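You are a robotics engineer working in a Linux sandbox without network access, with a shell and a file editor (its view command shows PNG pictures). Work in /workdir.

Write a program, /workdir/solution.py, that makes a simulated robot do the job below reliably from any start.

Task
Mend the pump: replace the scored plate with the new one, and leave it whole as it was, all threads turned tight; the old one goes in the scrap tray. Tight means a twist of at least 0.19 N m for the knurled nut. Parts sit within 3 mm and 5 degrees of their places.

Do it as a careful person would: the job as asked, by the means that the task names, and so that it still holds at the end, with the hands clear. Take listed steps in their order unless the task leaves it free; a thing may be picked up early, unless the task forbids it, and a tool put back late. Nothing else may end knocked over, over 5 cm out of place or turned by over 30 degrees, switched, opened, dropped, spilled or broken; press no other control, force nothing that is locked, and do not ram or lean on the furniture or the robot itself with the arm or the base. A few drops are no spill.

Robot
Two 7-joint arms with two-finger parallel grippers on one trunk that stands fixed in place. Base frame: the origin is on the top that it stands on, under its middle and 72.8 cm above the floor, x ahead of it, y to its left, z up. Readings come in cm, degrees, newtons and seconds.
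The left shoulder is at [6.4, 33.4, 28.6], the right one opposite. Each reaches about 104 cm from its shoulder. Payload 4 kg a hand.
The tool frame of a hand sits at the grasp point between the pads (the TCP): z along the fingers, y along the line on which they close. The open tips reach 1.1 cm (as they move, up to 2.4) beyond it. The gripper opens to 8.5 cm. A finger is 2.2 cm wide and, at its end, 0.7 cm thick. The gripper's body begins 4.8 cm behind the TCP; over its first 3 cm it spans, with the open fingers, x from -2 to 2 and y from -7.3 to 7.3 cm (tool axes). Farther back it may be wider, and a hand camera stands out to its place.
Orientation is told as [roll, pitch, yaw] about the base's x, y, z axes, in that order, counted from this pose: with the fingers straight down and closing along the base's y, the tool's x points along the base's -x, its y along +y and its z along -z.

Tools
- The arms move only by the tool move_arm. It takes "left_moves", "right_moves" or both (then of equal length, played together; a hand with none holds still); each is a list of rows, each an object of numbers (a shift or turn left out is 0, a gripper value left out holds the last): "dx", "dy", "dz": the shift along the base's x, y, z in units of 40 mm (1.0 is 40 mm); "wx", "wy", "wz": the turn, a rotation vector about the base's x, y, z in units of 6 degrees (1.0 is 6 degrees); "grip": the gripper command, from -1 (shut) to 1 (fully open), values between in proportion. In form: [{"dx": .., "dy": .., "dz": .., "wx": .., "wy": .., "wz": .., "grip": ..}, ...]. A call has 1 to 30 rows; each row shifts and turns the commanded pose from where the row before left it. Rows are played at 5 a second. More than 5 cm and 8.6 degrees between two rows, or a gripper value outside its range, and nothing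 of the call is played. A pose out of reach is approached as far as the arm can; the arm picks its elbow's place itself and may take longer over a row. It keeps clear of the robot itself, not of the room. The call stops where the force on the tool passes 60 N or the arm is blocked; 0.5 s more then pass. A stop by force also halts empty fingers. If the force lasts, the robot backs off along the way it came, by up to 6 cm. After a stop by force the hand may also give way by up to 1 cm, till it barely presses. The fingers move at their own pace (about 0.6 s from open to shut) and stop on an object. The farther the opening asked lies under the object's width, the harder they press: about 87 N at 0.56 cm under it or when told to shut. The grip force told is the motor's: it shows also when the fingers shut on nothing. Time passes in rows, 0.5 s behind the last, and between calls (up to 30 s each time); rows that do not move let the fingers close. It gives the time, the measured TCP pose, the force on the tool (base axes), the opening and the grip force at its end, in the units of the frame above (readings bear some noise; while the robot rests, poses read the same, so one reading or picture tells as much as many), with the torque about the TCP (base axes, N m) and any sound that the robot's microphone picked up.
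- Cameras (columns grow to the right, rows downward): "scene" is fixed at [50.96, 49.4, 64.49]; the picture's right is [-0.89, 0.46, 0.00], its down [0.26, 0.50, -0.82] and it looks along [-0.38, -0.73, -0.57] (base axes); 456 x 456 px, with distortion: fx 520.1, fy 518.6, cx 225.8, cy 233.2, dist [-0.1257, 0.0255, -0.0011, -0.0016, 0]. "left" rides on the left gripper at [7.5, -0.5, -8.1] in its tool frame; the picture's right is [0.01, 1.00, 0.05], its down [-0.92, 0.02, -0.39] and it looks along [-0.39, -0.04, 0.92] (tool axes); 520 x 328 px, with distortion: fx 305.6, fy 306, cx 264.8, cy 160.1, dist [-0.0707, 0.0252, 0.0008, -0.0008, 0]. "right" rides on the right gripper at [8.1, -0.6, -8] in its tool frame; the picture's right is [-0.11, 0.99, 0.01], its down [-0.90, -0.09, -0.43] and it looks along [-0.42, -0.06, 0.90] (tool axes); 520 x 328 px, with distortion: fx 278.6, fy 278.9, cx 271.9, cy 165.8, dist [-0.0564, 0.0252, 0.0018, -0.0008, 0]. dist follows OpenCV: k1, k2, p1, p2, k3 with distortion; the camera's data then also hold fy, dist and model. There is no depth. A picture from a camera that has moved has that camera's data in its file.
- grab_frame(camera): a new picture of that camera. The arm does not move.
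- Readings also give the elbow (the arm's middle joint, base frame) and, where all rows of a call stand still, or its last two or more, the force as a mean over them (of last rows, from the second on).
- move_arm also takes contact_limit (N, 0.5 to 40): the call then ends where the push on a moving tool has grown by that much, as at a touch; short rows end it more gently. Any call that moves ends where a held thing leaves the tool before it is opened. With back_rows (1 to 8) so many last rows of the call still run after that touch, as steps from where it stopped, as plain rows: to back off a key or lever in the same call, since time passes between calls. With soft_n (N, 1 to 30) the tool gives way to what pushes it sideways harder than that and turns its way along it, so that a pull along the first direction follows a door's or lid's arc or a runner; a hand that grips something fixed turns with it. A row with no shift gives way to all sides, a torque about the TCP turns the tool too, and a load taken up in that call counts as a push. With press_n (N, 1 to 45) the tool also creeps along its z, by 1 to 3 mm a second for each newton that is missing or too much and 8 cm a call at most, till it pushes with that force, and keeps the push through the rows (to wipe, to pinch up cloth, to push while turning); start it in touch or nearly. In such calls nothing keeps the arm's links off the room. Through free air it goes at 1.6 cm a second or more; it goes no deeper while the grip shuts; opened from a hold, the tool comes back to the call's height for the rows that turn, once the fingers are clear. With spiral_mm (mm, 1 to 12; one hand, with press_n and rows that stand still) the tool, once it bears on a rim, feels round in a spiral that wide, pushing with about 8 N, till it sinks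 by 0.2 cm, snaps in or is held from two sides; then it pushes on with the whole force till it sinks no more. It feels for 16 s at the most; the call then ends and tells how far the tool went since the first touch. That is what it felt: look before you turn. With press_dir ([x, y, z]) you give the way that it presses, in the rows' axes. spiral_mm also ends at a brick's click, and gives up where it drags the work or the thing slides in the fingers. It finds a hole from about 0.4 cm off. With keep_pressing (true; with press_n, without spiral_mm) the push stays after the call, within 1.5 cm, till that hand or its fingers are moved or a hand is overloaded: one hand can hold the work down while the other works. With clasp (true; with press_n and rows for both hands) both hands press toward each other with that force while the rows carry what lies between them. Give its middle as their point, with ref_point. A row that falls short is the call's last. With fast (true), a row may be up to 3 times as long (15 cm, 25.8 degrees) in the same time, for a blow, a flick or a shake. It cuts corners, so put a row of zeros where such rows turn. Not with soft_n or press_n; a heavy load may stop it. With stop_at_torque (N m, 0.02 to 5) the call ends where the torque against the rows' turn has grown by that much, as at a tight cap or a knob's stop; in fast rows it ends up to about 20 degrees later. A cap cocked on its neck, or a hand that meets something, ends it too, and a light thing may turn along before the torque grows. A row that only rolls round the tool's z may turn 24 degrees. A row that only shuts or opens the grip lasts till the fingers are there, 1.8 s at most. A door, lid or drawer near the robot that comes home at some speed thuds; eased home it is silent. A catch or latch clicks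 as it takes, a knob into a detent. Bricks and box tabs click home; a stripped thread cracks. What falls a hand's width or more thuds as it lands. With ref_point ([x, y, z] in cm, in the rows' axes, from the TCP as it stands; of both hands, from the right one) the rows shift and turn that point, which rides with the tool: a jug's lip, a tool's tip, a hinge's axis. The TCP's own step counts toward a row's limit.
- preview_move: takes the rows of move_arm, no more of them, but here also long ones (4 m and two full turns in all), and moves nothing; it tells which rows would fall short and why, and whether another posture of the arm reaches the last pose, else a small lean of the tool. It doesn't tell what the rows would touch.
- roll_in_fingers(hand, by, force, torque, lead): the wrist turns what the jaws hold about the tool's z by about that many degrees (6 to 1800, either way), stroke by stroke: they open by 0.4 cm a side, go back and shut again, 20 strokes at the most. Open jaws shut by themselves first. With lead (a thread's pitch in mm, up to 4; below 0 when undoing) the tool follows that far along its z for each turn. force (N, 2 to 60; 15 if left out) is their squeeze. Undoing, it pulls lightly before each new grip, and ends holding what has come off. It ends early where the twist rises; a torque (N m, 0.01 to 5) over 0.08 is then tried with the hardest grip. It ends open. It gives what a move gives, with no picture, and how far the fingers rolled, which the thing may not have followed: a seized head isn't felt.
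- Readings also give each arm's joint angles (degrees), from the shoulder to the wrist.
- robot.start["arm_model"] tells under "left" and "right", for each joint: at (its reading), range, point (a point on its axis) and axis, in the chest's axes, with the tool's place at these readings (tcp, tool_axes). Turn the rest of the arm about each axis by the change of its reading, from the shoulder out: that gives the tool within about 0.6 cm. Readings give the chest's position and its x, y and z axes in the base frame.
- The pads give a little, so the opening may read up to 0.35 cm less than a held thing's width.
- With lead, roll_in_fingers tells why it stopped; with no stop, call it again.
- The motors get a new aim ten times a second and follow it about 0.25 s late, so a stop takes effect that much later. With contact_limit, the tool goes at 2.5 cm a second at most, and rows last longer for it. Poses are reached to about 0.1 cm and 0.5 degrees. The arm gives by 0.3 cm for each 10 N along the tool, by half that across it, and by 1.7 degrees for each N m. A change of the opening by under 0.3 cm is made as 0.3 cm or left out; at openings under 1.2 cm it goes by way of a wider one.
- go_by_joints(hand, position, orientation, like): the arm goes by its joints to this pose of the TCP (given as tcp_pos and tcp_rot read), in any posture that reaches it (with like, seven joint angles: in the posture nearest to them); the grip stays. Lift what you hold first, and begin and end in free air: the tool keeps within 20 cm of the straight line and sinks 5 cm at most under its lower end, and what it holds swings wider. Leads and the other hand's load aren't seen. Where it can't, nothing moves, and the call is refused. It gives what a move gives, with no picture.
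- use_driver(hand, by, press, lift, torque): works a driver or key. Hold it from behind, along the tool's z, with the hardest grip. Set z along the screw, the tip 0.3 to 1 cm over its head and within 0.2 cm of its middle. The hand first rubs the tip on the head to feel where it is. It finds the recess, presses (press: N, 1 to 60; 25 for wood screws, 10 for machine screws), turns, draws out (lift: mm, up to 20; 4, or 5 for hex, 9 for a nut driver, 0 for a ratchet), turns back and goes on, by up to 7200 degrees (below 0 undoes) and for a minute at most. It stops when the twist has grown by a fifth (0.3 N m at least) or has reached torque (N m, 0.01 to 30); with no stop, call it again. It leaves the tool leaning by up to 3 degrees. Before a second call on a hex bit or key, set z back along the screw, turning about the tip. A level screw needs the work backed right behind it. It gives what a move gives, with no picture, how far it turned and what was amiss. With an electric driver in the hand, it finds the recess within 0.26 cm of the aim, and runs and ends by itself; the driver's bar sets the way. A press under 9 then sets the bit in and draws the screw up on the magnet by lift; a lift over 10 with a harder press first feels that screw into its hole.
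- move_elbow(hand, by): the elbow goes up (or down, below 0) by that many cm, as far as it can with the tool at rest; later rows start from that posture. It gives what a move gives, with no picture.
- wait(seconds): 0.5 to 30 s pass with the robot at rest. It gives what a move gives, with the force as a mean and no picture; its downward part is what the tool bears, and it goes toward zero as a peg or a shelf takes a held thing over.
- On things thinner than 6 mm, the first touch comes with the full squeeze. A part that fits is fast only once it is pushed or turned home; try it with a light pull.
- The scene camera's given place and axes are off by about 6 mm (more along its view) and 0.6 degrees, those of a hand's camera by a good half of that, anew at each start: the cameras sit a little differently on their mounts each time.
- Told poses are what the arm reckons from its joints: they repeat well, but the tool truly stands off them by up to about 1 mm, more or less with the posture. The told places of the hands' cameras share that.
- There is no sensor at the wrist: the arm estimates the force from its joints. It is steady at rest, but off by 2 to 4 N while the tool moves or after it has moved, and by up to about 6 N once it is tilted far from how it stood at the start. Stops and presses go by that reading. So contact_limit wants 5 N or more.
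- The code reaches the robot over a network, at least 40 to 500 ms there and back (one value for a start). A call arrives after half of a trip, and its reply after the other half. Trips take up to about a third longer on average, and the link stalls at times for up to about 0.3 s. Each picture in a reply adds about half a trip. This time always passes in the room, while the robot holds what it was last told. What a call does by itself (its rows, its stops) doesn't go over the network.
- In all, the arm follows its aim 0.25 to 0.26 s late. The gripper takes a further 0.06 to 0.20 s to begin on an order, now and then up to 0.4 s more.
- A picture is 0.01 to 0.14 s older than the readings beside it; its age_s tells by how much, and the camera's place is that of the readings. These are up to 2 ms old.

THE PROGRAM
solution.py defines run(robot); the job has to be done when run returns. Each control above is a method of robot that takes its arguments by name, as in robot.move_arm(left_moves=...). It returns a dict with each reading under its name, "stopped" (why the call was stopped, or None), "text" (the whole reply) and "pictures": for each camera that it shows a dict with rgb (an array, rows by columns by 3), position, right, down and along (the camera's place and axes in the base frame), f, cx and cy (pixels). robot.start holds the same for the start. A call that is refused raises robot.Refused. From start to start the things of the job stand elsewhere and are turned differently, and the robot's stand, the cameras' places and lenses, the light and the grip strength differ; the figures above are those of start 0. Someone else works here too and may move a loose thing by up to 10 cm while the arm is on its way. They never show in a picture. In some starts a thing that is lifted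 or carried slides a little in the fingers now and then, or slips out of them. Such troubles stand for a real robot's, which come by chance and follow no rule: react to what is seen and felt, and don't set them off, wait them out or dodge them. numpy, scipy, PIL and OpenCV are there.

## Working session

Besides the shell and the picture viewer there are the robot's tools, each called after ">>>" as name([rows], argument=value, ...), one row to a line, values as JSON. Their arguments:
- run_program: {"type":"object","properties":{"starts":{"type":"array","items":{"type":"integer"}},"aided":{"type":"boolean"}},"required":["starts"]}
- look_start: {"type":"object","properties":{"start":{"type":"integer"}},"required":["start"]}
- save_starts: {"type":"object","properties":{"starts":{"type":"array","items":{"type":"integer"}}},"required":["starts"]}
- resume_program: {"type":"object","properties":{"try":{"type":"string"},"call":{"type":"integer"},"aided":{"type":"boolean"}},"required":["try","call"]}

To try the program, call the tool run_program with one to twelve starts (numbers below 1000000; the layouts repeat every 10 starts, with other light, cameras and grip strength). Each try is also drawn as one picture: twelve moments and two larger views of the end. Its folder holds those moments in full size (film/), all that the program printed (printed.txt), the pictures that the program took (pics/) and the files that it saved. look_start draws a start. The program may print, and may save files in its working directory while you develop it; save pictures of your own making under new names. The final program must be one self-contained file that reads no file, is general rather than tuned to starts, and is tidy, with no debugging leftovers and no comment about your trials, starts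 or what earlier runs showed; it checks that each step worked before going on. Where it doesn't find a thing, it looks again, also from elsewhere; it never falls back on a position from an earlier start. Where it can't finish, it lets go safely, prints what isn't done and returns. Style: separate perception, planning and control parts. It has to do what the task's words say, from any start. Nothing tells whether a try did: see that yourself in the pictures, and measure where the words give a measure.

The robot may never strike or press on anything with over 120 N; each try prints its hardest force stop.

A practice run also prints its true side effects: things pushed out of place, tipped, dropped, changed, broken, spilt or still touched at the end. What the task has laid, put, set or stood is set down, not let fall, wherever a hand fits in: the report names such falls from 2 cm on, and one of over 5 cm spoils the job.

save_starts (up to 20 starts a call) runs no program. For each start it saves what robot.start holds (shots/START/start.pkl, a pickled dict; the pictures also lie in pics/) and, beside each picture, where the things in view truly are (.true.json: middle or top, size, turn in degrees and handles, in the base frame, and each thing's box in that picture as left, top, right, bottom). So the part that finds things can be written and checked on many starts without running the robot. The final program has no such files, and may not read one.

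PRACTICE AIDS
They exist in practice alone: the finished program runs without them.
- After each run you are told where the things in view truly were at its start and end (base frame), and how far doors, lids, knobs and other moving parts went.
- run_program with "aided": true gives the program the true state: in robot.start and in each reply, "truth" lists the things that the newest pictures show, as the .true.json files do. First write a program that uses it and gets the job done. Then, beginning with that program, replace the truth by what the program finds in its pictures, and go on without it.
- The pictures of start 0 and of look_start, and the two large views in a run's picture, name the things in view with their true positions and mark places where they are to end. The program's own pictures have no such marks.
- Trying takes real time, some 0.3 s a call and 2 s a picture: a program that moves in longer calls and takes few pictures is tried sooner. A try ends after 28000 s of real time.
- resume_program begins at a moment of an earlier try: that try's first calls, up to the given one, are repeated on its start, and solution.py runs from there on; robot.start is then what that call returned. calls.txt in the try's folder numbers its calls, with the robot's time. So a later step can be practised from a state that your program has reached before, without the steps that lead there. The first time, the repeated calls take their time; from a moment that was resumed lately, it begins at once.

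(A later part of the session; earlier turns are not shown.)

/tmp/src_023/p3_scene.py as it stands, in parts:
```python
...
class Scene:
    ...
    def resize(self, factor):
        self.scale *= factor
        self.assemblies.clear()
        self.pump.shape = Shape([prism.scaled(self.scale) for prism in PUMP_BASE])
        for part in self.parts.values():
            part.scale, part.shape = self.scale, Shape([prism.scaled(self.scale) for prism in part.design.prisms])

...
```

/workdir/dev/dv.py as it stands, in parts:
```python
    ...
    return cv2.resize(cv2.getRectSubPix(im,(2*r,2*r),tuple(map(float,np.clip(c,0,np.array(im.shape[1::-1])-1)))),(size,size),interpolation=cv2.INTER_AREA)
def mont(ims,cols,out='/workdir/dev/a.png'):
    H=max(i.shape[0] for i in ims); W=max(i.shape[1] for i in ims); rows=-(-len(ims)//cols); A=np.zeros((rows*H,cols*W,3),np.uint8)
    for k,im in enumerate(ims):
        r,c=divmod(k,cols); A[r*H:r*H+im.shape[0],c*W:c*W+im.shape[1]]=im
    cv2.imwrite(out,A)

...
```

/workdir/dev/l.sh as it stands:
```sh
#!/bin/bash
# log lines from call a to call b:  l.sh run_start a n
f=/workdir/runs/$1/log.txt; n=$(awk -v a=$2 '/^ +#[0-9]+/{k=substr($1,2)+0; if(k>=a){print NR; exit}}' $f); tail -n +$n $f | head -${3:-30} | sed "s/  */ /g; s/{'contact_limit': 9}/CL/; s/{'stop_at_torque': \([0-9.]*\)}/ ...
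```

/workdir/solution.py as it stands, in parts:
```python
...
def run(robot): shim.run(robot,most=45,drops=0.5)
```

>>> run_program(starts=[210,211,212,213,214,215,216,217,219], aided=true)

```text
start 210: the program ran to its end; ended at 2628 s after 1733 calls; force stops 0; side effects: none; picture: runs/023_start210/film.png
truly, at the start (base frame, cm): new plate middle [12.1, 4.6, 1.0], turned 94.0 degrees; gear case middle [20.1, -22.9, 4.2], turned 94.0 degrees; idler gear middle [20.0, -21.4, 5.1], turned 112.0 degrees; seal plate middle [20.1, -22.9, 5.3], turned 94.0 degrees; pump cover middle [20.1, -22.9, 6.2], turned 94.0 degrees; shaft coupling middle [20.2, -24.3, 8.4], turned 94.0 degrees; knurled nut middle [20.5, -28.8, 7.7], turned 158.0 degrees; knurled nut middle [19.7, -16.9, 7.7], turned -59.0 degrees; scored plate middle [20.1, -22.9, 3.1], turned 94.0 degrees; scrap tray top [3.7, -57.5, -0.5], turned 59.0 degrees
truly, at the end (base frame, cm): new plate middle [20.1, -22.9, 3.1], turned 94.0 degrees; gear case middle [20.1, -22.9, 4.2], turned 94.0 degrees; drive gear middle [20.2, -24.3, 6.3], turned 94.0 degrees; idler gear middle [20.0, -21.4, 5.1], turned 111.0 degrees; seal plate middle [20.0, -22.9, 5.3], turned 94.0 degrees; pump cover middle [20.1, -22.9, 6.2], turned 94.0 degrees; shaft coupling middle [20.2, -24.3, 8.4], turned -145.0 degrees; knurled nut middle [20.5, -28.8, 7.6], turned 36.0 degrees; knurled nut middle [19.7, -16.9, 7.6], turned -83.0 degrees

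start 211: the program ran to its end; ended at 1029 s after 580 calls; force stops 0; side effects: gp worn was dropped, not set down; picture: runs/023_start211/film.png
truly, at the start (base frame, cm): new plate middle [9.9, 15.8, 0.6], turned 101.0 degrees; gear case middle [21.8, -10.3, 4.0], turned 102.0 degrees; seal plate middle [21.8, -10.3, 5.1], turned 102.0 degrees; pump cover middle [21.8, -10.3, 5.9], turned 102.0 degrees; shaft coupling middle [22.1, -11.7, 8.0], turned 102.0 degrees; knurled nut middle [23.0, -15.8, 7.4], turned -57.0 degrees; knurled nut middle [20.6, -4.8, 7.4], turned 8.0 degrees; scored plate middle [21.8, -10.3, 2.9], turned 102.0 degrees; scrap tray middle [22.0, -34.8, 1.0], turned 90.0 degrees; pump base middle [21.8, -10.3, 3.5], turned 102.0 degrees
truly, at the end (base frame, cm):

start 212: the program ran to its end; ended at 597 s after 322 calls; force stops 1, the hardest at 75 N; side effects: gp body was pushed out of place; picture: runs/023_start212/film.png
truly, at the start (base frame, cm): new plate middle [39.9, -49.8, 0.9], turned -53.0 degrees; gear case middle [18.0, -31.3, 4.1], turned -52.0 degrees; idler gear middle [18.9, -32.4, 4.9], turned -34.0 degrees; seal plate middle [18.0, -31.3, 5.1], turned -52.0 degrees; pump cover middle [18.0, -31.3, 6.0], turned -52.0 degrees; shaft coupling middle [17.2, -30.2, 8.1], turned -52.0 degrees; knurled nut middle [14.6, -26.9, 7.3], turned -52.0 degrees; knurled nut middle [21.4, -35.7, 7.4], turned 108.0 degrees; scored plate middle [18.0, -31.3, 3.1], turned -52.0 degrees; scrap tray top [14.6, 4.2, -0.2], turned -48.0 degrees; pump leaflet middle [50.2, -18.2, 12.4], turned -60.0 degrees; plate rest middle [36.7, -42.9, 0.2], turned -102.0 degrees; pump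 base middle [18.0, -31.3, 3.6], turned -52.0 degrees
truly, at the end (base frame, cm): new plate middle [39.9, -49.8, 0.9], turned -53.0 degrees; gear case middle [21.0, -26.8, 4.1], turned -52.0 degrees; drive gear middle [20.1, -25.7, 6.1], turned -52.0 degrees; idler gear middle [21.8, -27.9, 4.9], turned -34.0 degrees; seal plate middle [21.0, -26.8, 5.1], turned -52.0 degrees; pump cover middle [21.0, -26.8, 6.0], turned -52.0 degrees; shaft coupling middle [24.1, -25.1, 1.5], turned -137.0 degrees; knurled nut middle [17.6, -22.4, 7.3], turned -52.0 degrees; knurled nut middle [24.3, -31.2, 7.4], turned 108.0 degrees; scored plate middle [21.0, -26.8, 3.1], turned -52.0 degrees; scrap tray top [14.6, 4.2, -0.2], turned -48.0 degrees; plate rest middle [36.7, -42.9, 0.2], turned -102.0 degrees

start 213: the program ran to its end; ended at 2810 s after 1584 calls; force stops 1, the hardest at 60 N; side effects: gp body was pushed out of place; picture: runs/023_start213/film.png
truly, at the start (base frame, cm): new plate middle [5.4, 12.8, 0.3], turned -142.0 degrees; gear case middle [22.5, 35.7, 4.5], turned -139.0 degrees; seal plate middle [22.5, 35.7, 5.5], turned -139.0 degrees; pump cover middle [22.5, 35.7, 6.4], turned -139.0 degrees; shaft coupling middle [23.6, 36.6, 8.5], turned -139.0 degrees; knurled nut middle [26.8, 39.4, 7.7], turned -139.0 degrees; knurled nut middle [18.2, 32.0, 7.8], turned 84.0 degrees; scored plate middle [22.5, 35.7, 3.4], turned -139.0 degrees; scrap tray top [43.4, 62.0, 0.1], turned -110.0 degrees; pump leaflet middle [46.0, 16.5, 13.9], turned -148.0 degrees; scrap tray middle [43.4, 62.0, 1.4], turned -110.0 degrees; pump base middle [22.5, 35.7, 4.0], turned -139.0 degrees
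truly, at the end (base frame, cm): new plate middle [22.5, 26.8, 3.4], turned -140.0 degrees; gear case middle [22.4, 26.7, 4.5], turned -140.0 degrees; drive gear middle [23.5, 27.7, 6.5], turned -139.0 degrees; idler gear middle [21.4, 25.8, 5.3], turned -121.0 degrees; seal plate middle [22.4, 26.8, 5.5], turned -140.0 degrees; pump cover middle [22.4, 26.7, 6.4], turned -140.0 degrees; shaft coupling middle [11.8, 34.0, 1.2], turned -170.0 degrees; knurled nut middle [26.8, 30.4, 7.7], turned -83.0 degrees; knurled nut middle [18.1, 23.1, 7.7], turned -52.0 degrees; scored plate middle [43.6, 61.9, 0.4], turned -110.0 degrees; scrap tray top [43.4, 62.0, 0.1], turned -110.0 degrees; pump leaflet middle [48.3, 11.9, 13.9], turned -151.0 degrees

start 214: the program ran to its end; ended at 2197 s after 1330 calls; force stops 0; side effects: gp nut1 on the floor; picture: runs/023_start214/film.png
truly, at the start (base frame, cm): new plate middle [7.1, 12.2, 0.9], turned 101.0 degrees; gear case middle [18.8, -13.9, 4.4], turned 102.0 degrees; seal plate middle [18.8, -13.9, 5.5], turned 102.0 degrees; pump cover middle [18.8, -13.9, 6.3], turned 102.0 degrees; shaft coupling middle [19.1, -15.4, 8.5], turned 102.0 degrees; knurled nut middle [20.0, -19.6, 7.7], turned -137.0 degrees; knurled nut middle [17.6, -8.3, 7.8], turned 52.0 degrees; scored plate middle [18.8, -13.9, 3.3], turned 102.0 degrees; scrap tray top [22.3, -39.4, -0.1], turned 109.0 degrees; scrap tray middle [22.3, -39.4, 1.2], turned 109.0 degrees
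truly, at the end (base frame, cm): new plate middle [18.8, -13.9, 3.3], turned 102.0 degrees; gear case middle [18.8, -13.9, 4.4], turned 102.0 degrees; drive gear middle [19.1, -15.3, 6.4], turned 101.0 degrees; idler gear middle [18.5, -12.5, 5.2], turned 120.0 degrees; seal plate middle [18.8, -13.9, 5.4], turned 102.0 degrees; pump cover middle [18.8, -13.9, 6.3], turned 102.0 degrees; shaft coupling middle [29.9, -19.0, 1.1], turned -169.0 degrees; knurled nut middle [20.0, -19.5, 7.6], turned -74.0 degrees; knurled nut middle [-18.9, 14.0, -71.1], turned 117.0 degrees; scored plate middle [30.1, -35.1, 0.2], turned -81.0 degrees; scrap tray top [30.3, -33.1, -0.1], turned 104.0 degrees

start 215: the program ran to its end; ended at 1867 s after 1182 calls; force stops 11, the hardest at 81 N; side effects: none; picture: runs/023_start215/film.png
truly, at the start (base frame, cm): new plate middle [8.6, 16.1, 0.2], turned 74.0 degrees; gear case middle [10.9, -12.4, 4.4], turned 85.0 degrees; idler gear middle [11.1, -11.0, 5.2], turned 103.0 degrees; pump cover middle [10.9, -12.4, 6.2], turned 85.0 degrees; shaft coupling middle [10.8, -13.8, 8.3], turned 85.0 degrees; knurled nut middle [10.5, -18.0, 7.7], turned -93.0 degrees; knurled nut middle [11.4, -6.8, 7.5], turned 85.0 degrees; scrap tray top [20.9, -40.1, 0.0], turned 86.0 degrees; scrap tray middle [20.9, -40.1, 1.3], turned 86.0 degrees
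truly, at the end (base frame, cm): gear case middle [10.9, -12.5, 4.4], turned 85.0 degrees; drive gear middle [10.8, -13.8, 6.3], turned 85.0 degrees; idler gear middle [11.1, -11.0, 5.2], turned 104.0 degrees; pump cover middle [10.9, -12.4, 6.2], turned 85.0 degrees; shaft coupling middle [20.6, -8.7, 1.2], turned 134.0 degrees; knurled nut middle [10.5, -18.0, 7.5], turned 153.0 degrees; knurled nut middle [20.5, 1.4, 0.9], turned 105.0 degrees; scored plate middle [21.0, -40.0, 0.3], turned 87.0 degrees; scrap tray top [20.9, -40.1, 0.0], turned 86.0 degrees

start 216: the program ran to its end; ended at 3145 s after 1974 calls; force stops 2, the hardest at 65 N; side effects: none; picture: runs/023_start216/film.png
truly, at the start (base frame, cm): new plate middle [20.2, -44.6, 1.7], turned -81.0 degrees; gear case middle [11.2, -17.5, 4.8], turned -83.0 degrees; seal plate middle [11.2, -17.5, 5.9], turned -83.0 degrees; pump cover middle [11.2, -17.5, 6.7], turned -83.0 degrees; shaft coupling middle [11.1, -16.1, 8.9], turned -83.0 degrees; knurled nut middle [10.6, -11.8, 8.1], turned -83.0 degrees; knurled nut middle [11.9, -23.2, 8.2], turned 125.0 degrees; scored plate middle [11.2, -17.5, 3.7], turned -83.0 degrees; pump leaflet middle [47.5, -25.4, 13.9], turned -85.0 degrees; plate rest middle [19.4, -47.7, 0.8], turned -140.0 degrees
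truly, at the end (base frame, cm): new plate middle [11.4, -17.3, 3.7], turned -84.0 degrees; gear case middle [11.4, -17.2, 4.8], turned -83.0 degrees; drive gear middle [11.2, -15.8, 6.8], turned -48.0 degrees; idler gear middle [11.6, -18.6, 5.6], turned -65.0 degrees; seal plate middle [11.4, -17.3, 5.9], turned -84.0 degrees; pump cover middle [11.4, -17.3, 6.7], turned -83.0 degrees; shaft coupling middle [11.2, -15.8, 8.9], turned -82.0 degrees; knurled nut middle [10.7, -11.6, 8.0], turned 141.0 degrees; knurled nut middle [12.0, -22.9, 8.0], turned 142.0 degrees; scored plate middle [17.0, 7.9, 0.7], turned -104.0 degrees; scrap tray top [17.1, 8.7, 0.3], turned -103.0 degrees

start 217: the program ran to its end; ended at 502 s after 242 calls; force stops 8, the hardest at 87 N; side effects: gp coupling on the floor; gear pump leaflet is still touched; picture: runs/023_start217/film.png
truly, at the start (base frame, cm): new plate middle [12.8, 11.4, 1.5], turned 81.0 degrees; gear case middle [14.9, -17.1, 4.9], turned 82.0 degrees; seal plate middle [14.9, -17.1, 5.9], turned 82.0 degrees; pump cover middle [14.9, -17.1, 6.8], turned 82.0 degrees; shaft coupling middle [14.7, -18.6, 9.1], turned 82.0 degrees; knurled nut middle [14.1, -23.0, 8.5], turned 178.0 degrees; knurled nut middle [15.7, -11.3, 8.3], turned -108.0 degrees; scored plate middle [14.9, -17.1, 3.7], turned 82.0 degrees; scrap tray top [25.4, -47.1, 0.2], turned 96.0 degrees; scrap tray middle [25.4, -47.1, 1.6], turned 96.0 degrees
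truly, at the end (base frame, cm): new plate middle [12.8, 11.4, 1.5], turned 81.0 degrees; gear case middle [16.4, -15.7, 4.9], turned 82.0 degrees; drive gear middle [16.2, -17.2, 6.9], turned 82.0 degrees; seal plate middle [16.4, -15.7, 5.9], turned 82.0 degrees; pump cover middle [16.4, -15.7, 6.8], turned 82.0 degrees; knurled nut middle [15.6, -21.6, 8.5], turned 178.0 degrees; knurled nut middle [17.2, -9.8, 8.3], turned -108.0 degrees; scored plate middle [16.4, -15.7, 3.7], turned 82.0 degrees; scrap tray top [25.4, -47.1, 0.2], turned 96.0 degrees; pump leaflet middle [-19.0, -15.5, 12.8], turned 91.0 degrees; plate rest middle [9.0, 15.3, 0.6], turned 133.0 degrees

start 219: the program ran to its end; ended at 3270 s after 1778 calls; force stops 0; side effects: none; picture: runs/023_start219/film.png
truly, at the start (base frame, cm): new plate middle [18.4, -22.6, 0.7], turned -95.0 degrees; gear case middle [14.2, 5.7, 3.9], turned -94.0 degrees; idler gear middle [14.1, 4.3, 4.7], turned -76.0 degrees; seal plate middle [14.2, 5.7, 4.9], turned -94.0 degrees; pump cover middle [14.2, 5.7, 5.7], turned -94.0 degrees; shaft coupling middle [14.3, 7.1, 7.8], turned -94.0 degrees; knurled nut middle [14.6, 11.3, 7.3], turned -163.0 degrees; knurled nut middle [13.9, 0.1, 7.1], turned 105.0 degrees; scored plate middle [14.2, 5.7, 2.8], turned -94.0 degrees; scrap tray top [24.6, 28.8, -0.5], turned -69.0 degrees; pump leaflet middle [44.0, -8.9, 11.8], turned -107.0 degrees; scrap tray middle [24.6, 28.8, 0.9], turned -69.0 degrees; pump base middle [14.2, 5.7, 3.4], turned -94.0 degrees; plate rest middle [17.4, -19.6, -0.2], turned -126.0 degrees
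truly, at the end (base frame, cm): new plate middle [14.2, 5.6, 2.8], turned -98.0 degrees; gear case middle [14.2, 5.6, 3.9], turned -98.0 degrees; drive gear middle [14.3, 6.9, 5.8], turned -98.0 degrees; idler gear middle [14.0, 4.2, 4.7], turned -79.0 degrees; seal plate middle [14.2, 5.6, 4.9], turned -98.0 degrees; pump cover middle [14.2, 5.6, 5.7], turned -98.0 degrees; shaft coupling middle [14.3, 7.0, 7.8], turned 21.0 degrees; knurled nut middle [15.0, 11.1, 7.0], turned 114.0 degrees; knurled nut middle [13.4, 0.0, 7.0], turned 143.0 degrees; scored plate middle [24.5, 28.7, -0.1], turned -69.0 degrees; scrap tray top [24.7, 28.9, -0.5], turned -69.0 degrees; pump leaflet middle [44.5, -9.2, 11.8], turned -108.0 degrees
```

```bash
cd /workdir; for d in runs/023_start*; do echo "== ${d##*_} inj $(grep -c INJECTED $d/log.txt) slips $(grep -c 'MISHAP.*slipped' $d/log.txt)"; grep -h "^STEP\|MISHAP\|^END\|Error\|^Stopped\|mended\|HARNESS" $d/log.txt | awk '/^STEP/{s=$5" "$6" "$7; p=0; next} /MISHAP/{if(!p){printf "[%s] ",s; p=1}; n=$2; $1=""; $2=""; m=$0; if(m ~ /slipped/) m=" slip"; if(m!=lm || m==" slip") printf "%s%s;",n,substr(m,1,45); else printf "+"; lm=m; next} {printf " %s",substr($0,1,80)} END{print ""}' | sed 's/  */ /g'; done
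```

```text
== start210 inj 14 slips 14
[take_off coupling ] #84 slip;[take_off second nut] #372 slip;[take_off seal plate] #413 slip;#433 the fingers didn't close on the seal plate;[take_off idler gear] #489 slip;[take_off drive gear] #530 slip;[take_off gear case] #573 slip;[scrap scored plate] #651 slip;[fit new plate] #703 slip;[fit gear case] #756 slip;[fit drive gear] #808 slip;[fit cover ] #921 slip;[fit second nut] #955 the second nut has moved;+#981 slip;#997 the arm fell short;+#1010 the second nut has moved;[fit first nut] #1354 slip;#1367 the first nut isn't where it was;#1390 the first nut has moved;[fit coupling ] #1632 slip;#1673 the coupling has moved; The pump is mended. END t=2628 real=4463
== start211 inj 2 slips 2
[take_off gear case] #480 slip;[scrap scored plate] #506 slip;#518 no hand can get at the scored plate;++++++++++ Stopped, as no hand can get at the scored plate. Not done: put the scored plate END t=1029 real=2139
== start212 inj 1 slips 1
[take_off coupling ] #100 slip;#133 the coupling isn't where it was;+#185 the coupling has moved;#189 the pump isn't where it was;#198 the coupling isn't where it was;#212 the coupling has moved;+#216 no hand can get at the coupling;#224 the arm has no way to where it is needed;+++++#239 the arm can't get a look;#277 the coupling has moved;#283 the coupling isn't where it was;#303 the arm has no way to where it is needed;+#319 the arm was stopped; Stopped, as the arm was stopped. Not done: take off the coupling; take off the f END t=597 real=667
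== start213 inj 9 slips 9
[take_off second nut] #370 slip;#406 the arm fell short;#417 the fingers didn't get round the second nut;[take_off cover ] #538 slip;[take_off drive gear] #608 slip;[take_off gear case] #633 slip;[scrap scored plate] #686 slip;[fit new plate] #747 slip;#765 the fingers didn't close on the new plate;+++++++[fit idler gear] #931 slip;[fit seal plate] #985 slip;[fit first nut] #1283 slip;[fit coupling ] #1551 the coupling has moved;#1551 no hand can get at the coupling;++++++++++ Stopped, as no hand can get at the coupling. Not done: fit the coupling; stand t END t=2810 real=4491
== start214 inj 9 slips 9
[take_off cover ] #357 slip;#366 no hand can get at the cover;+++++++#394 the cover has moved;[take_off seal plate] #407 slip;[take_off idler gear] #486 slip;[fit new plate] #587 slip;[fit gear case] #636 slip;[fit drive gear] #684 slip;[fit cover ] #788 slip;[fit second nut] #856 slip;#869 the second nut isn't where it was;[fit first nut] #1129 slip;#1157 the arm fell short;+#1215 the fingers didn't get round the first nut;#1220 the first nut isn't where it was;#1228 the first nut has moved;+++#1282 no hand can get at the first nut;#1312 the fingers didn't get round the first nut;+ Stopped, as the fingers didn't get round the first nut. Not done: fit the first END t=2197 real=3468
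== start215 inj 10 slips 10
[take_off coupling ] #91 slip;[take_off first nut] #235 slip;[take_off second nut] #397 slip;[take_off idler gear] #500 slip;[fit new plate] #605 slip;[fit drive gear] #675 slip;[fit seal plate] #748 slip;[fit cover ] #798 slip;[fit second nut] #854 slip;[fit first nut] #1125 slip;#1142 the arm has no way to where it is needed;#1147 the arm was stopped;++++++++++ Stopped, as the arm was stopped. Not done: fit the first nut; fit the coupling; END t=1867 real=3693
== start216 inj 9 slips 11
[take_off coupling ] #105 slip;#119 the coupling has moved;#119 no hand can get at the coupling;#166 the arm has no way to where it is needed;++++++#314 the arm was stopped;#327 no hand can get at the coupling;#346 the arm has no way to where it is needed;+++#382 no hand can get at the coupling;#453 the arm has no way to where it is needed;[take_off first nut] #597 slip;#614 the fingers didn't get round the first nut;[take_off seal plate] #796 slip;#809 the seal plate has moved;[take_off gear case] #885 slip;[scrap scored plate] #908 slip;[fit new plate] #959 the new plate has moved;#977 slip;[fit gear case] #1027 slip;[fit drive gear] #1063 the drive gear isn't where it was;#1132 the arm was stopped;[fit seal plate] #1197 slip;#1215 slip;[fit first nut] #1544 slip;#1600 the arm was stopped;[fit coupling ] #1906 slip;#1927 the coupling has moved; The pump is mended. END t=3145 real=4636
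== start217 inj 1 slips 1
[take_off coupling ] #96 slip;#125 the coupling isn't where it was;#173 the arm has no way to where it is needed;#208 the arm was stopped;#209 the arm has no way to where it is needed;+#218 the arm was stopped;++++++[withdraw ] #231 the arm has no way to where it is needed;+++++++++++ Stopped, as the arm was stopped. Not done: take off the coupling; take off the f END t=497 real=592
== start219 inj 11 slips 13
[take_off coupling ] #80 slip;[take_off first nut] #305 slip;[take_off second nut] #443 slip;#459 the second nut has moved;[take_off drive gear] #555 slip;[take_off gear case] #581 slip;[scrap scored plate] #605 slip;[fit new plate] #667 slip;#693 slip;#710 the fingers didn't get round the new plate;++[fit gear case] #793 slip;[fit idler gear] #864 slip;[fit seal plate] #914 slip;[fit second nut] #1002 the second nut isn't where it was;[fit first nut] #1335 slip;#1344 no hand can get at the first nut;+++++++#1374 the first nut isn't where it was;#1387 the fingers didn't get round the first nut;[fit coupling ] #1745 slip; The pump is mended. END t=3270 real=5810
```

```bash
cd /workdir && cat > dev/m.sh <<'E'
#!/bin/bash
# like l.sh without the motion lines
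f=/workdir/runs/$1/log.txt; n=$(awk -v a=$2 '/^ +#[0-9]+/{k=substr($1,2)+0; if(k>=a){print NR; exit}}' $f); tail -n +$n $f | grep -v "^ *#[0-9]* [^S]*$\|spot_pump True\|^ *look_at \|^ *recover\|^ *close_on\|^ *pick\|^ *put\|^ *set_down" | head -${3:-30} | sed "s/  */ /g; s/{'contact_limit': 9}/CL/; s/\. / /g; s/\.\]/]/g; s/\[ /[/g; s/truetilt/tt/; s/_left.png/l/; s/_right.png/r/; s/the force on the tool changed/force/; s/ [0-9.]*s$//" | cut -c1-${4:-150}
E
bash dev/m.sh 023_start211 500 12; echo; bash dev/m.sh 023_start212 97 60; cat dev/show.py | head -20
```

```text
 551l spot scored plate True 0.79/0.79/0.79x1 seated (21.87,-10.51,2.60 h102.5 t0.0) rise -0.02
 554l spot_held scored plate True 0.78/0.78/0.78x2 held (21.88,-10.40,9.22 h102.5 t0.1)
 plan move scored plate tray Move(1,left,tray,(22.00,-34.80,-0.46 h90.0 t0.0))
INJECTED DROP
MISHAP #506 a part slipped out of the fingers
 look_at_pump
 find_tray
 566l tray True (22.00,-34.80,-0.76 h90.0 t0.0) [20.4 11.2 6.8] []
 find scored plate
 569l spot scored plate True 0.14/0.73/0.71x59 loose (15.15,-13.79,-0.76 h101.6 t0.0)
 569l spot second nut True 0.25/0.73/0.63x37 loose (15.15,-15.74,-0.62 h42.3 t23.7)
 plan move scored plate tray Move(inf,None,None,None)

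 120l spot_held coupling True 0.55/0.55/0.54x2 held (20.09,-25.74,10.17 h-51.3 t0.0) ERR [-0.01 -0.04 -0.04] yaw 0.7 tt 0
 plan move coupling bench Move(20,left,bench,(24.00,-9.00,-0.59 h-171.3 t0.0))
INJECTED DROP
MISHAP #100 a part slipped out of the fingers
 look_at_pump
 find coupling
 134l spot coupling False 0.03/0.38/0.14x49 lost (21.60,-17.32,-0.55 h-82.4 t0.3) ERR [-2.5 7.78 -0.56] yaw 54.6 tt 90
 140l spot coupling False 0.13/0.38/0.12x40 lost (23.14,-23.19,6.10 h-99.0 t106.3) ERR [-2.24 1.29 4.18] yaw 38.0 tt 90
 148l spot coupling False 0.02/0.34/0.12x40 lost (17.44,-18.24,3.39 h34.0 t91.3) ERR [-5.82 5.63 1.85] yaw 51.0 tt 90
 155l spot coupling True 0.27/0.43/0.18x34 loose (21.76,-35.71,0.60 h82.6 t83.8) ERR [-1.12 -9.79 -0.74] yaw -20.4 tt 90
 plan move coupling bench Move(inf,None,None,None)
 shove coupling
 plan shove coupling left Move(-127,left,None,(24.06,-41.25,0.60 h82.6 t83.8))
 159l spot coupling False 0.15/0.36/0.18x37 loose (21.76,-35.71,0.60 h82.6 t83.8) ERR [-1.12 -9.79 -0.74] yaw -20.4 tt 90
MISHAP #133 the coupling isn't where it was
 find coupling
 164l spot coupling True 0.33/0.44/0.17x37 loose (27.98,-32.89,2.52 h-154.7 t83.3) ERR [2.99 -6.61 1.2 ] yaw -17.7 tt 90
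 plan move coupling bench Move(273,right,bench,(23.31,-57.08,-0.03 h55.3 t28.0))
 calibrate
 #146 286.9 r 17 CL [31.97 -59.01 1.8 ] [0.2 0 135.1] F [-2 2 3] Mz 0.17 w 2.96 0.0 q [-42 37 4 122 -6 21 6] STOP stopped in row 10 (right hand): the 
 #147 288.1 r 10 CL [31.98 -59 1.8 ] [0.2 0 135.1] F [-1 1 3] Mz 0.08 w 2.96 1.1 q [-42 37 4 122 -6 21 6] STOP stopped in row 3 (right hand): force 
 200r match_pump 0.68 (21.44,-27.31,-0.10 h-52.6 t0.7)
 200r match_pump 0.66 (21.85,-26.84,-0.17 h-52.7 t0.5)
 200r match_pump 0.62 (21.58,-26.29,-0.11 h-52.8 t0.2)
 200r match_pump 0.73 (20.55,-26.13,-0.05 h-52.8 t0.5)
 200r match_pump 0.70 (20.09,-26.69,-0.11 h-52.7 t0.4)
 200r match_pump 0.60 (20.36,-27.09,0.14 h-52.7 t0.6)
 calib [0.36 0.04 0.66] [-0.27 0.53 -0.22] (20.90,-26.75,-0.52 h-52.2 t0.0) 1.0
 205r spot coupling False 0.11/0.36/0.29x43 loose (27.98,-32.89,2.52 h-154.7 t83.3) ERR [2.99 -6.61 1.2 ] yaw -17.7 tt 90
MISHAP #174 the coupling isn't where it was
 look_at_pump
 find coupling
 212r spot coupling True 0.13/0.49/0.25x43 loose (25.10,-24.47,1.64 h-32.9 t80.1) ERR [-0.07 -0.36 0.4 ] yaw -15.9 tt 90
 plan move coupling bench Move(307,right,bench,(20.99,-9.91,0.63 h57.1 t90.0))
 217r spot coupling True 0.41/0.47/0.07x46 loose (18.88,-27.98,7.94 h78.4 t93.2) ERR [-4.31 -4.05 6.35] yaw -24.6 tt 90
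MISHAP #185 the coupling has moved
 plan move coupling bench Move(93,right,bench,(24.00,-9.00,-0.56 h78.4 t0.0))
 221r match_pump 0.21 (15.24,-16.92,-0.48 h-52.3 t0.0)
 221r spot_pump False 0.32/0.32/0.16x16 (20.86,-26.75,-0.53 h-52.2 t0.0) ERR [-0.14 0.05 0.06] yaw -0.2 tt 0
MISHAP #189 the pump isn't where it was
 look_at_pump
 plan move coupling bench Move(93,right,bench,(24.00,-9.00,-0.56 h78.4 t0.0))
 231r match_pump 0.22 (18.05,-19.76,-0.30 h-52.4 t0.0)
 231r spot coupling False 0.10/0.40/0.33x46 loose (18.88,-27.98,7.94 h78.4 t93.2) ERR [-4.31 -4.05 6.35] yaw -24.6 tt 90
MISHAP #198 the coupling isn't where it was
 find coupling
 235r spot coupling False 0.06/0.41/0.09x43 lost (18.88,-27.98,7.94 h78.4 t93.2) ERR [-4.31 -4.05 6.35] yaw -24.6 tt 90
 242r spot coupling True 0.27/0.52/0.13x49 loose (24.35,-31.10,8.32 h56.7 t178.7) ERR [0.22 -5.98 5.33] yaw -46.3 tt 90
 plan move coupling bench Move(340,right,bench,(22.82,-49.76,0.67 h56.7 t90.0))
 246r spot coupling True 0.23/0.48/0.22x40 loose (17.82,-29.94,7.09 h62.7 t91.0) ERR [-5.4 -6.03 5.57] yaw -40.3 tt 90
MISHAP #212 the coupling has moved
 plan move coupling bench Move(105,right,bench,(22.00,-9.00,-0.56 h-147.3 t0.0))
 251r spot coupling True 0.11/0.46/0.16x55 loose (15.42,-27.22,2.05 h168.3 t84.1) ERR [-7.44 -1.32 0.71] yaw -54.7 tt 90
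MISHAP #216 the coupling has moved
 plan move coupling bench Move(inf,None,None,None)
 shove coupling
 plan shove coupling right Move(inf,left,None,(12.00,-26.51,2.05 h168.3 t84.1))
MISHAP #216 no hand can get at the coupling
 find coupling
 255r spot coupling False 0.07/0.31/0.17x40 lost (15.42,-27.22,2.05 h168.3 t84.1) ERR [-7.44 -1.32 0.71] yaw -54.7 tt 90
import sys; sys.path.insert(0,'/workdir/dev')
from dv import *
items=[]; run=None; cols=2; s=1.5
for a in sys.argv[1:]:
    if '_' in a: run=a
    elif a[0]=='c': cols=int(a[1:])
    elif a[0]=='s': s=float(a[1:])
    else: items.append((run,int(a)))
show(items,cols,s)
```

```bash
cd /workdir && cat > dev/raw.py <<'E'
import sys,glob,cv2,numpy as np
ims=[]; cols=3; s=1.0
for a in sys.argv[1:]:
    if '_' in a: run=a
    elif a[0]=='c': cols=int(a[1:])
    elif a[0]=='s': s=float(a[1:])
    else:
        im=cv2.imread(glob.glob(f'/workdir/runs/{run}/pics/{int(a):03d}_*.png')[0]); im=cv2.resize(im,None,fx=s,fy=s,interpolation=cv2.INTER_CUBIC); cv2.putText(im,f'{run[9:]} {a}',(3,16),0,0.6,(0,255,255),1); ims.append(im)
H=max(i.shape[0] for i in ims); W=max(i.shape[1] for i in ims); A=np.zeros((-(-len(ims)//cols)*H,cols*W,3),np.uint8)
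for k,im in enumerate(ims): r,c=divmod(k,cols); A[r*H:r*H+im.shape[0],c*W:c*W+im.shape[1]]=im
cv2.imwrite('/workdir/dev/a.png',A)
E
python dev/raw.py 023_start211 569 023_start212 134 140 148 155 164 205 212 217; sed -n '/^def distance_to/,$p' src/p2_see.py
```

```text
def distance_to(mask):
    return cv2.distanceTransform((~mask).astype(np.uint8), cv2.DIST_L2, 5).clip(0, 1000)


def large_patches(mask, least):
    labels = ndimage.label(mask, np.ones((3, 3)))[0]
    return mask & (np.bincount(labels.ravel()) >= least)[labels]


def slant_class(angles):
    return np.round(angles * SLANTS / 180).astype(int) % SLANTS


class View:
    """One picture with its camera. A hand's view also knows what its fingers cover."""

    def __init__(self, picture, white=None, correction=np.eye(4), tool=None, opening=0.0):
        self.picture, self.white = picture, white
        axes = np.column_stack([picture[key] for key in ("right", "down", "along")])
        self.told_pose = frame(axes, picture["position"])
        self.pose = self.told_pose @ correction
        self.clear = np.zeros(picture["rgb"].shape[:2], np.uint8)
        self.clear[3:-3, 3:-3] = 1
        if tool is not None:
            for piece in finger_pieces(opening):
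                self.blot(self.clear, apply(tool, piece), 9)

    def blot(self, mask, corners, border):
        """Clear the mask where a convex body shows."""
        outline = cv2.convexHull(self.project(corners).astype(np.int32))
        cv2.fillConvexPoly(mask, outline, 0)
        cv2.polylines(mask, [outline], True, 0, border)

    @property
    def eye(self):
        return self.pose[:3, 3]

    def eye_in(self, pose):
        return (self.eye - pose[:3, 3]) @ pose[:3, :3]

    def forget(self):
        """Free the memory of what has been worked out from the picture."""
        for name in ("image", "gradients", "colours", "to_edges"):
            vars(self).pop(name, None)

    @cached_property
    def image(self):
        return ((self.picture["rgb"] + 1.0) / self.white).astype(np.float32)

    @cached_property
    def gradients(self):
        """The three channels' gradients along the columns, and along the rows."""
        fine, coarse = (cv2.GaussianBlur(self.image, (0, 0), blur) for blur in (0.6, 6))
        return [cv2.Sobel(fine, -1, dx, 1 - dx) / (8 * coarse + 2) for dx in (1, 0)]

    @cached_property
    def grain(self):
        """The gradient below which nothing counts as an edge."""
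        return max(0.012, 3.0 * np.median(length(self.gradients[0][::3, ::3])))

    @cached_property
    def colours(self):
        hue, saturation, value = cv2.split(cv2.cvtColor(cv2.blur(self.image, (3, 3)), cv2.COLOR_RGB2HSV))
        channels = (hue + 60) % 360 - 60, saturation, value
        masks = {name: np.all([(low <= c) & (c <= high) for c, (low, high) in zip(channels, ranges)], 0)
                 for name, ranges in COLOURS.items()}
        return {**masks, "brass": masks["brass"] + 0.4 * masks["glare"]}

    @cached_property
    def to_edges(self):
        """For each class of slant, every pixel's distance to the nearest edge of that class."""
        gx, gy = self.gradients
        edges = cv2.Canny(*[(100 * g / self.grain).astype(np.int16) for g in (gx, gy)], 55, 110, L2gradient=True)
        slants = slant_class(np.degrees(np.arctan2(2 * (gx * gy).sum(2), (gx * gx - gy * gy).sum(2))) / 2)
        return np.array([distance_to((edges > 0) & (slants == k) & (self.clear > 0)) for k in range(SLANTS)])

    @cached_property
    def plain(self):
        """Where the picture is as grey and smooth as the bare bench, specks aside."""
        fine, coarse = (cv2.GaussianBlur(np.log(self.image + 0.1), (0, 0), blur) for blur in (1.3, 4.2))
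        roughness = np.hypot(*(length(cv2.Sobel(fine - coarse, -1, dx, 1 - dx)) / 8 for dx in (1, 0)))
        rough = large_patches(roughness > max(0.006, 3.8 * np.percentile(roughness, 30)), 150)
        return self.colours["grey"] & ~rough

    def project(self, points, pose=None):
        pose = self.pose if pose is None else pose
        seen = (points - pose[:3, 3]) @ pose[:3, :3]
        depth = np.maximum(seen[..., 2], 1e-3)
        x, y = np.clip(seen[..., 0] / depth, -2, 2), np.clip(seen[..., 1] / depth, -2, 2)
        k1, k2, p1, p2, k3 = self.picture.get("dist", np.zeros(5))
        r2 = np.minimum(x * x + y * y, 2.5)
        radial = 1 + r2 * (k1 + r2 * (k2 + r2 * k3))
        x, y = (x * radial + 2 * p1 * x * y + p2 * (r2 + 2 * x * x),
                y * radial + 2 * p2 * x * y + p1 * (r2 + 2 * y * y))
        return np.stack([x * self.picture["f"] + self.picture["cx"],
                         y * self.picture.get("fy", self.picture["f"]) + self.picture["cy"]], -1)

    def cells(self, points):
        """The rows and columns where points show; outside the picture, its border, which isn't clear."""
        pixels = np.clip(self.project(points) + 0.5, 0, np.array(self.clear.shape[::-1]) - 1).astype(int)
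        return pixels[..., 1], pixels[..., 0]

    def sees(self, points, things=()):
        """Which points are in the picture, and behind neither the fingers nor one of the things."""
        shown = self.clear[self.cells(points)] > 0
        for thing in things:
            shown[shown] = ~thing.shape.hides(apply(inverse(thing.pose), points[shown]), self.eye_in(thing.pose))
        return shown

    def sight_past(self, things):
        """The mask of the pixels that neither the fingers nor the things cover."""
        sight = self.clear.copy()
        for thing in things:
            if self.sees(apply(thing.pose, thing.shape.hull)).any():
                for prism in thing.shape.solids:
                    self.blot(sight, apply(thing.pose, prism.corners), 15)
        return sight

    def edges_of(self, shape, pose, around=()):
        """The shape's edges that show here, as pairs of close points in the shape's frame."""
        edges = shape.edges_from(self.eye_in(pose))
        return edges[self.sees(apply(pose, edges[:, 0]), around)]

    def edge_offsets(self, pixel_pairs, reach):
        """How far beside each expected edge the likeliest edge of the picture lies; NaN where there is none."""
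        if not len(pixel_pairs):
            return np.zeros(0)
        pixels, normals = pixel_pairs[:, 0], normals_of(pixel_pairs)
        steps = np.arange(-reach - 0.5, reach + 0.6, 0.5)
        at = (pixels[:, None] + normals[:, None] * steps[:, None]).astype(np.float32)
        gx, gy = (cv2.remap(gradient, at, None, cv2.INTER_CUBIC) for gradient in self.gradients)
        nx, ny = normals.T[:, :, None, None]
        across, along = length(gx * nx + gy * ny), length(gy * nx - gx * ny)
        before, here, after = across[:, :-2], across[:, 1:-1], across[:, 2:]
        peak = (here >= before) & (here > after) & (here > self.grain) & (here > 1.7 * along[:, 1:-1])
        merit = peak * np.sqrt(np.minimum(here, 8 * self.grain)) * np.exp(-(steps[1:-1] / reach) ** 2)
        best = np.arange(len(pixels)), merit.argmax(1)
        bend = np.maximum(2 * here[best] - before[best] - after[best], 1e-9)
        return np.where(peak[best], steps[1:-1][best[1]] + 0.25 * (after[best] - before[best]) / bend, np.nan)

    def colour_share(self, shape, pose, around=()):
        """How much of the shape shows its colour here, and at how many points that was tried."""
        points = apply(pose, shape.patches_from(self.eye_in(pose)))
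        matches = self.colours[shape.colour][self.cells(points[self.sees(points, around)])]
        return matches.sum(), len(matches)


def white_of(views):
    """The colour that one camera gives to the grey of the bench, which the robot stands on."""
    ahead = at_height(lattice(np.arange(8.0, 25, 2), np.arange(-45.0, 46, 2)), 0.0).reshape(-1, 3)
    pixels = np.vstack([view.picture["rgb"][view.cells(ahead[view.sees(ahead)])] for view in views]
                       + [views[0].picture["rgb"][30::60, 30::60].reshape(-1, 3)]) + 1.0
    pixels = pixels[pixels.min(1) > 0.6 * pixels.max(1)]
    return np.median(pixels / pixels.mean(1, keepdims=True), 0) * np.median(pixels.mean(1))


def normals_of(pixel_pairs):
    return unit(pixel_pairs[:, 1] - pixel_pairs[:, 0])[:, ::-1] * [1, -1]


@dataclass
class Match:
    """A pose for a shape, and the share of its edges and colour that the pictures bear out."""
    pose: np.ndarray
    support: float


def best_of(matches):
    return max(matches, key=lambda match: match.support, default=Match(np.eye(4), 0.0))


def edge_support(hits, normals):
    """The share of edges that were found. Edges that run only one way don't make a good match."""
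    weights = (normals @ direction(np.arange(0, 180, 15)).T) ** 2
    return np.sqrt(hits.sum() / (len(hits) + 12) * (hits @ weights / (weights.sum(0) + 4)).min())


def fit(shape, pose, views, spread, around=(), reach=5, pivot=None):
    """Lay the shape's edges on the pictures' edges, from as far as the reach, in pixels.

    The spread tells how far the pose may be off along and about the pivot's axes.
    """
    pivot = pose @ shift(*shape.middle) if pivot is None else pivot
    offset = inverse(pivot) @ pose
    basis = np.diag(np.array(spread, float))[np.array(spread) > 0]
    state = np.zeros(len(basis))

    def posed(values):
        return nudged(pivot, values @ basis) @ offset

    for reaches in ((reach, 0.7 * reach, 3), (2, 1.5)):
        edges = [view.edges_of(shape, posed(state), around) for view in views]
        for span in reaches:
            trials = [posed(values) for values in (state, *(state + 0.01 * np.eye(len(basis))))]
            pixels = [view.project(apply(np.array(trials)[:, None], e)) for view, e in zip(views, edges)]
            gaps = np.concatenate([view.edge_offsets(p[0], span) for view, p in zip(views, pixels)])
            pixels = np.concatenate(pixels, 1)
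            slopes = 100 * np.einsum("knd,nd->nk", pixels[1:, :, 0] - pixels[0, :, 0], normals_of(pixels[0]))
            found, gaps = np.isfinite(gaps), np.nan_to_num(gaps)
            step = np.zeros(len(basis))
            for width in (1.0, 0.6, 0.4, 0.4):
                weighted = slopes.T * found / (1 + ((gaps - slopes @ step) / (width * span)) ** 2) ** 2
                step = np.linalg.solve(weighted @ slopes + span ** 2 * np.eye(len(basis)),
                                       weighted @ gaps - span ** 2 * state)
            state = state + step
    borne_out = edge_support(found * np.exp(-((gaps - slopes @ step) / 1.2) ** 2), normals_of(pixels[0]))
    coloured, tried = np.sum([view.colour_share(shape, posed(state), around) for view in views], 0)
    return Match(posed(state), borne_out * min(1.0, 0.4 + 1.2 * (coloured + 0.5) / (tried + 1)))


def likeness(shape, view, poses, typical, blur):
    """How well each of many poses, all much like the typical one, lays the shape on like edges and on its colour."""
    edges, patches = shape.sketch_from(view.eye_in(typical))
    slants = slant_class(bearing(normals_of(view.project(apply(typical, edges)))))
    cells = view.cells(apply(poses, edges[:, 0]))
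    blur = max(1.5, blur * view.picture["f"] / length(typical[:3, 3] - view.eye))
    alike, across = (np.exp(-(view.to_edges[((slants + k) % SLANTS, *cells)] / blur) ** 2) for k in (0, SLANTS // 2))
    coloured = view.colours[shape.colour][view.cells(apply(poses, patches))]
    return np.where(view.clear[cells], alike - 0.5 * across, 0.1).mean(1) * (0.3 + coloured.sum(1) / (len(patches) + 1))


def improved(match, shape, view, spread, around=()):
    """Get a match out of a near miss: narrow a cloud of poses down to the likeliest, and fit anew from there."""
    chance = np.random.default_rng(0)
    pivot = match.pose @ shift(*shape.middle)
    spread = np.array(spread, float)
    rivals = [match]
    for _ in range(3):
        middle, deviations = 0.7 * spread * chance.standard_normal(6), np.diag(spread)
        for blur in np.geomspace(0.6, 0.1, 12):
            changes = np.vstack([middle, middle + chance.standard_normal((150, len(deviations))) @ deviations])
            poses = nudged(pivot, changes.T) @ shift(*-shape.middle)
            best = np.argsort(-likeness(shape, view, poses, poses[0], blur))[:16]
            deviations = np.vstack([(changes[best] - middle) / 4, 0.2 * blur * np.diag(spread)])
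            middle = changes[best].mean(0)
        rivals.append(fit(shape, poses[best[0]], [view], spread, around))
    best = best_of(rivals)
    return improved(best, shape, view, spread, around) if best.support > match.support + 0.03 else best


def search(shape, view, places, attitudes, step, count=4, ground=None):
    """The likeliest poses of a shape in a view, of all the attitudes at all the places, or resting on a map's ground."""
    pixels_per_cm = view.picture["f"] / length(places - view.eye)
    middles = view.cells(places + UP * min(shape.height, shape.radius) / 2)
    near = (0.5 * shape.radius + step) * pixels_per_cm
    to_colour = distance_to(view.colours[shape.colour] > 0)
    places = places[(view.clear[middles] > 0) & (to_colour[middles] < near) & (view.to_edges.min(0)[middles] < near)]
    tiles = np.floor(places / [8, 8, 3])
    found = []
    for tile in np.unique(tiles, axis=0):
        group = places[(tiles == tile).all(1)]
        for attitude in attitudes:
            poses = shift(*group.T) @ attitude
            if ground is not None:
                poses[:, 2, 3] -= headroom(ground, poses, shape.core)
            scores = likeness(shape, view, poses, poses.mean(0), 0.8 * step)
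            found.append((scores.max(), poses[scores.argmax()].copy()))
    poses = []
    for _, pose in sorted(found, key=lambda item: -item[0]):
        if len(poses) < count and all(np.any(np.array(difference(pose, other)) > (2, 35)) for other in poses):
            poses.append(pose)
    return poses
```

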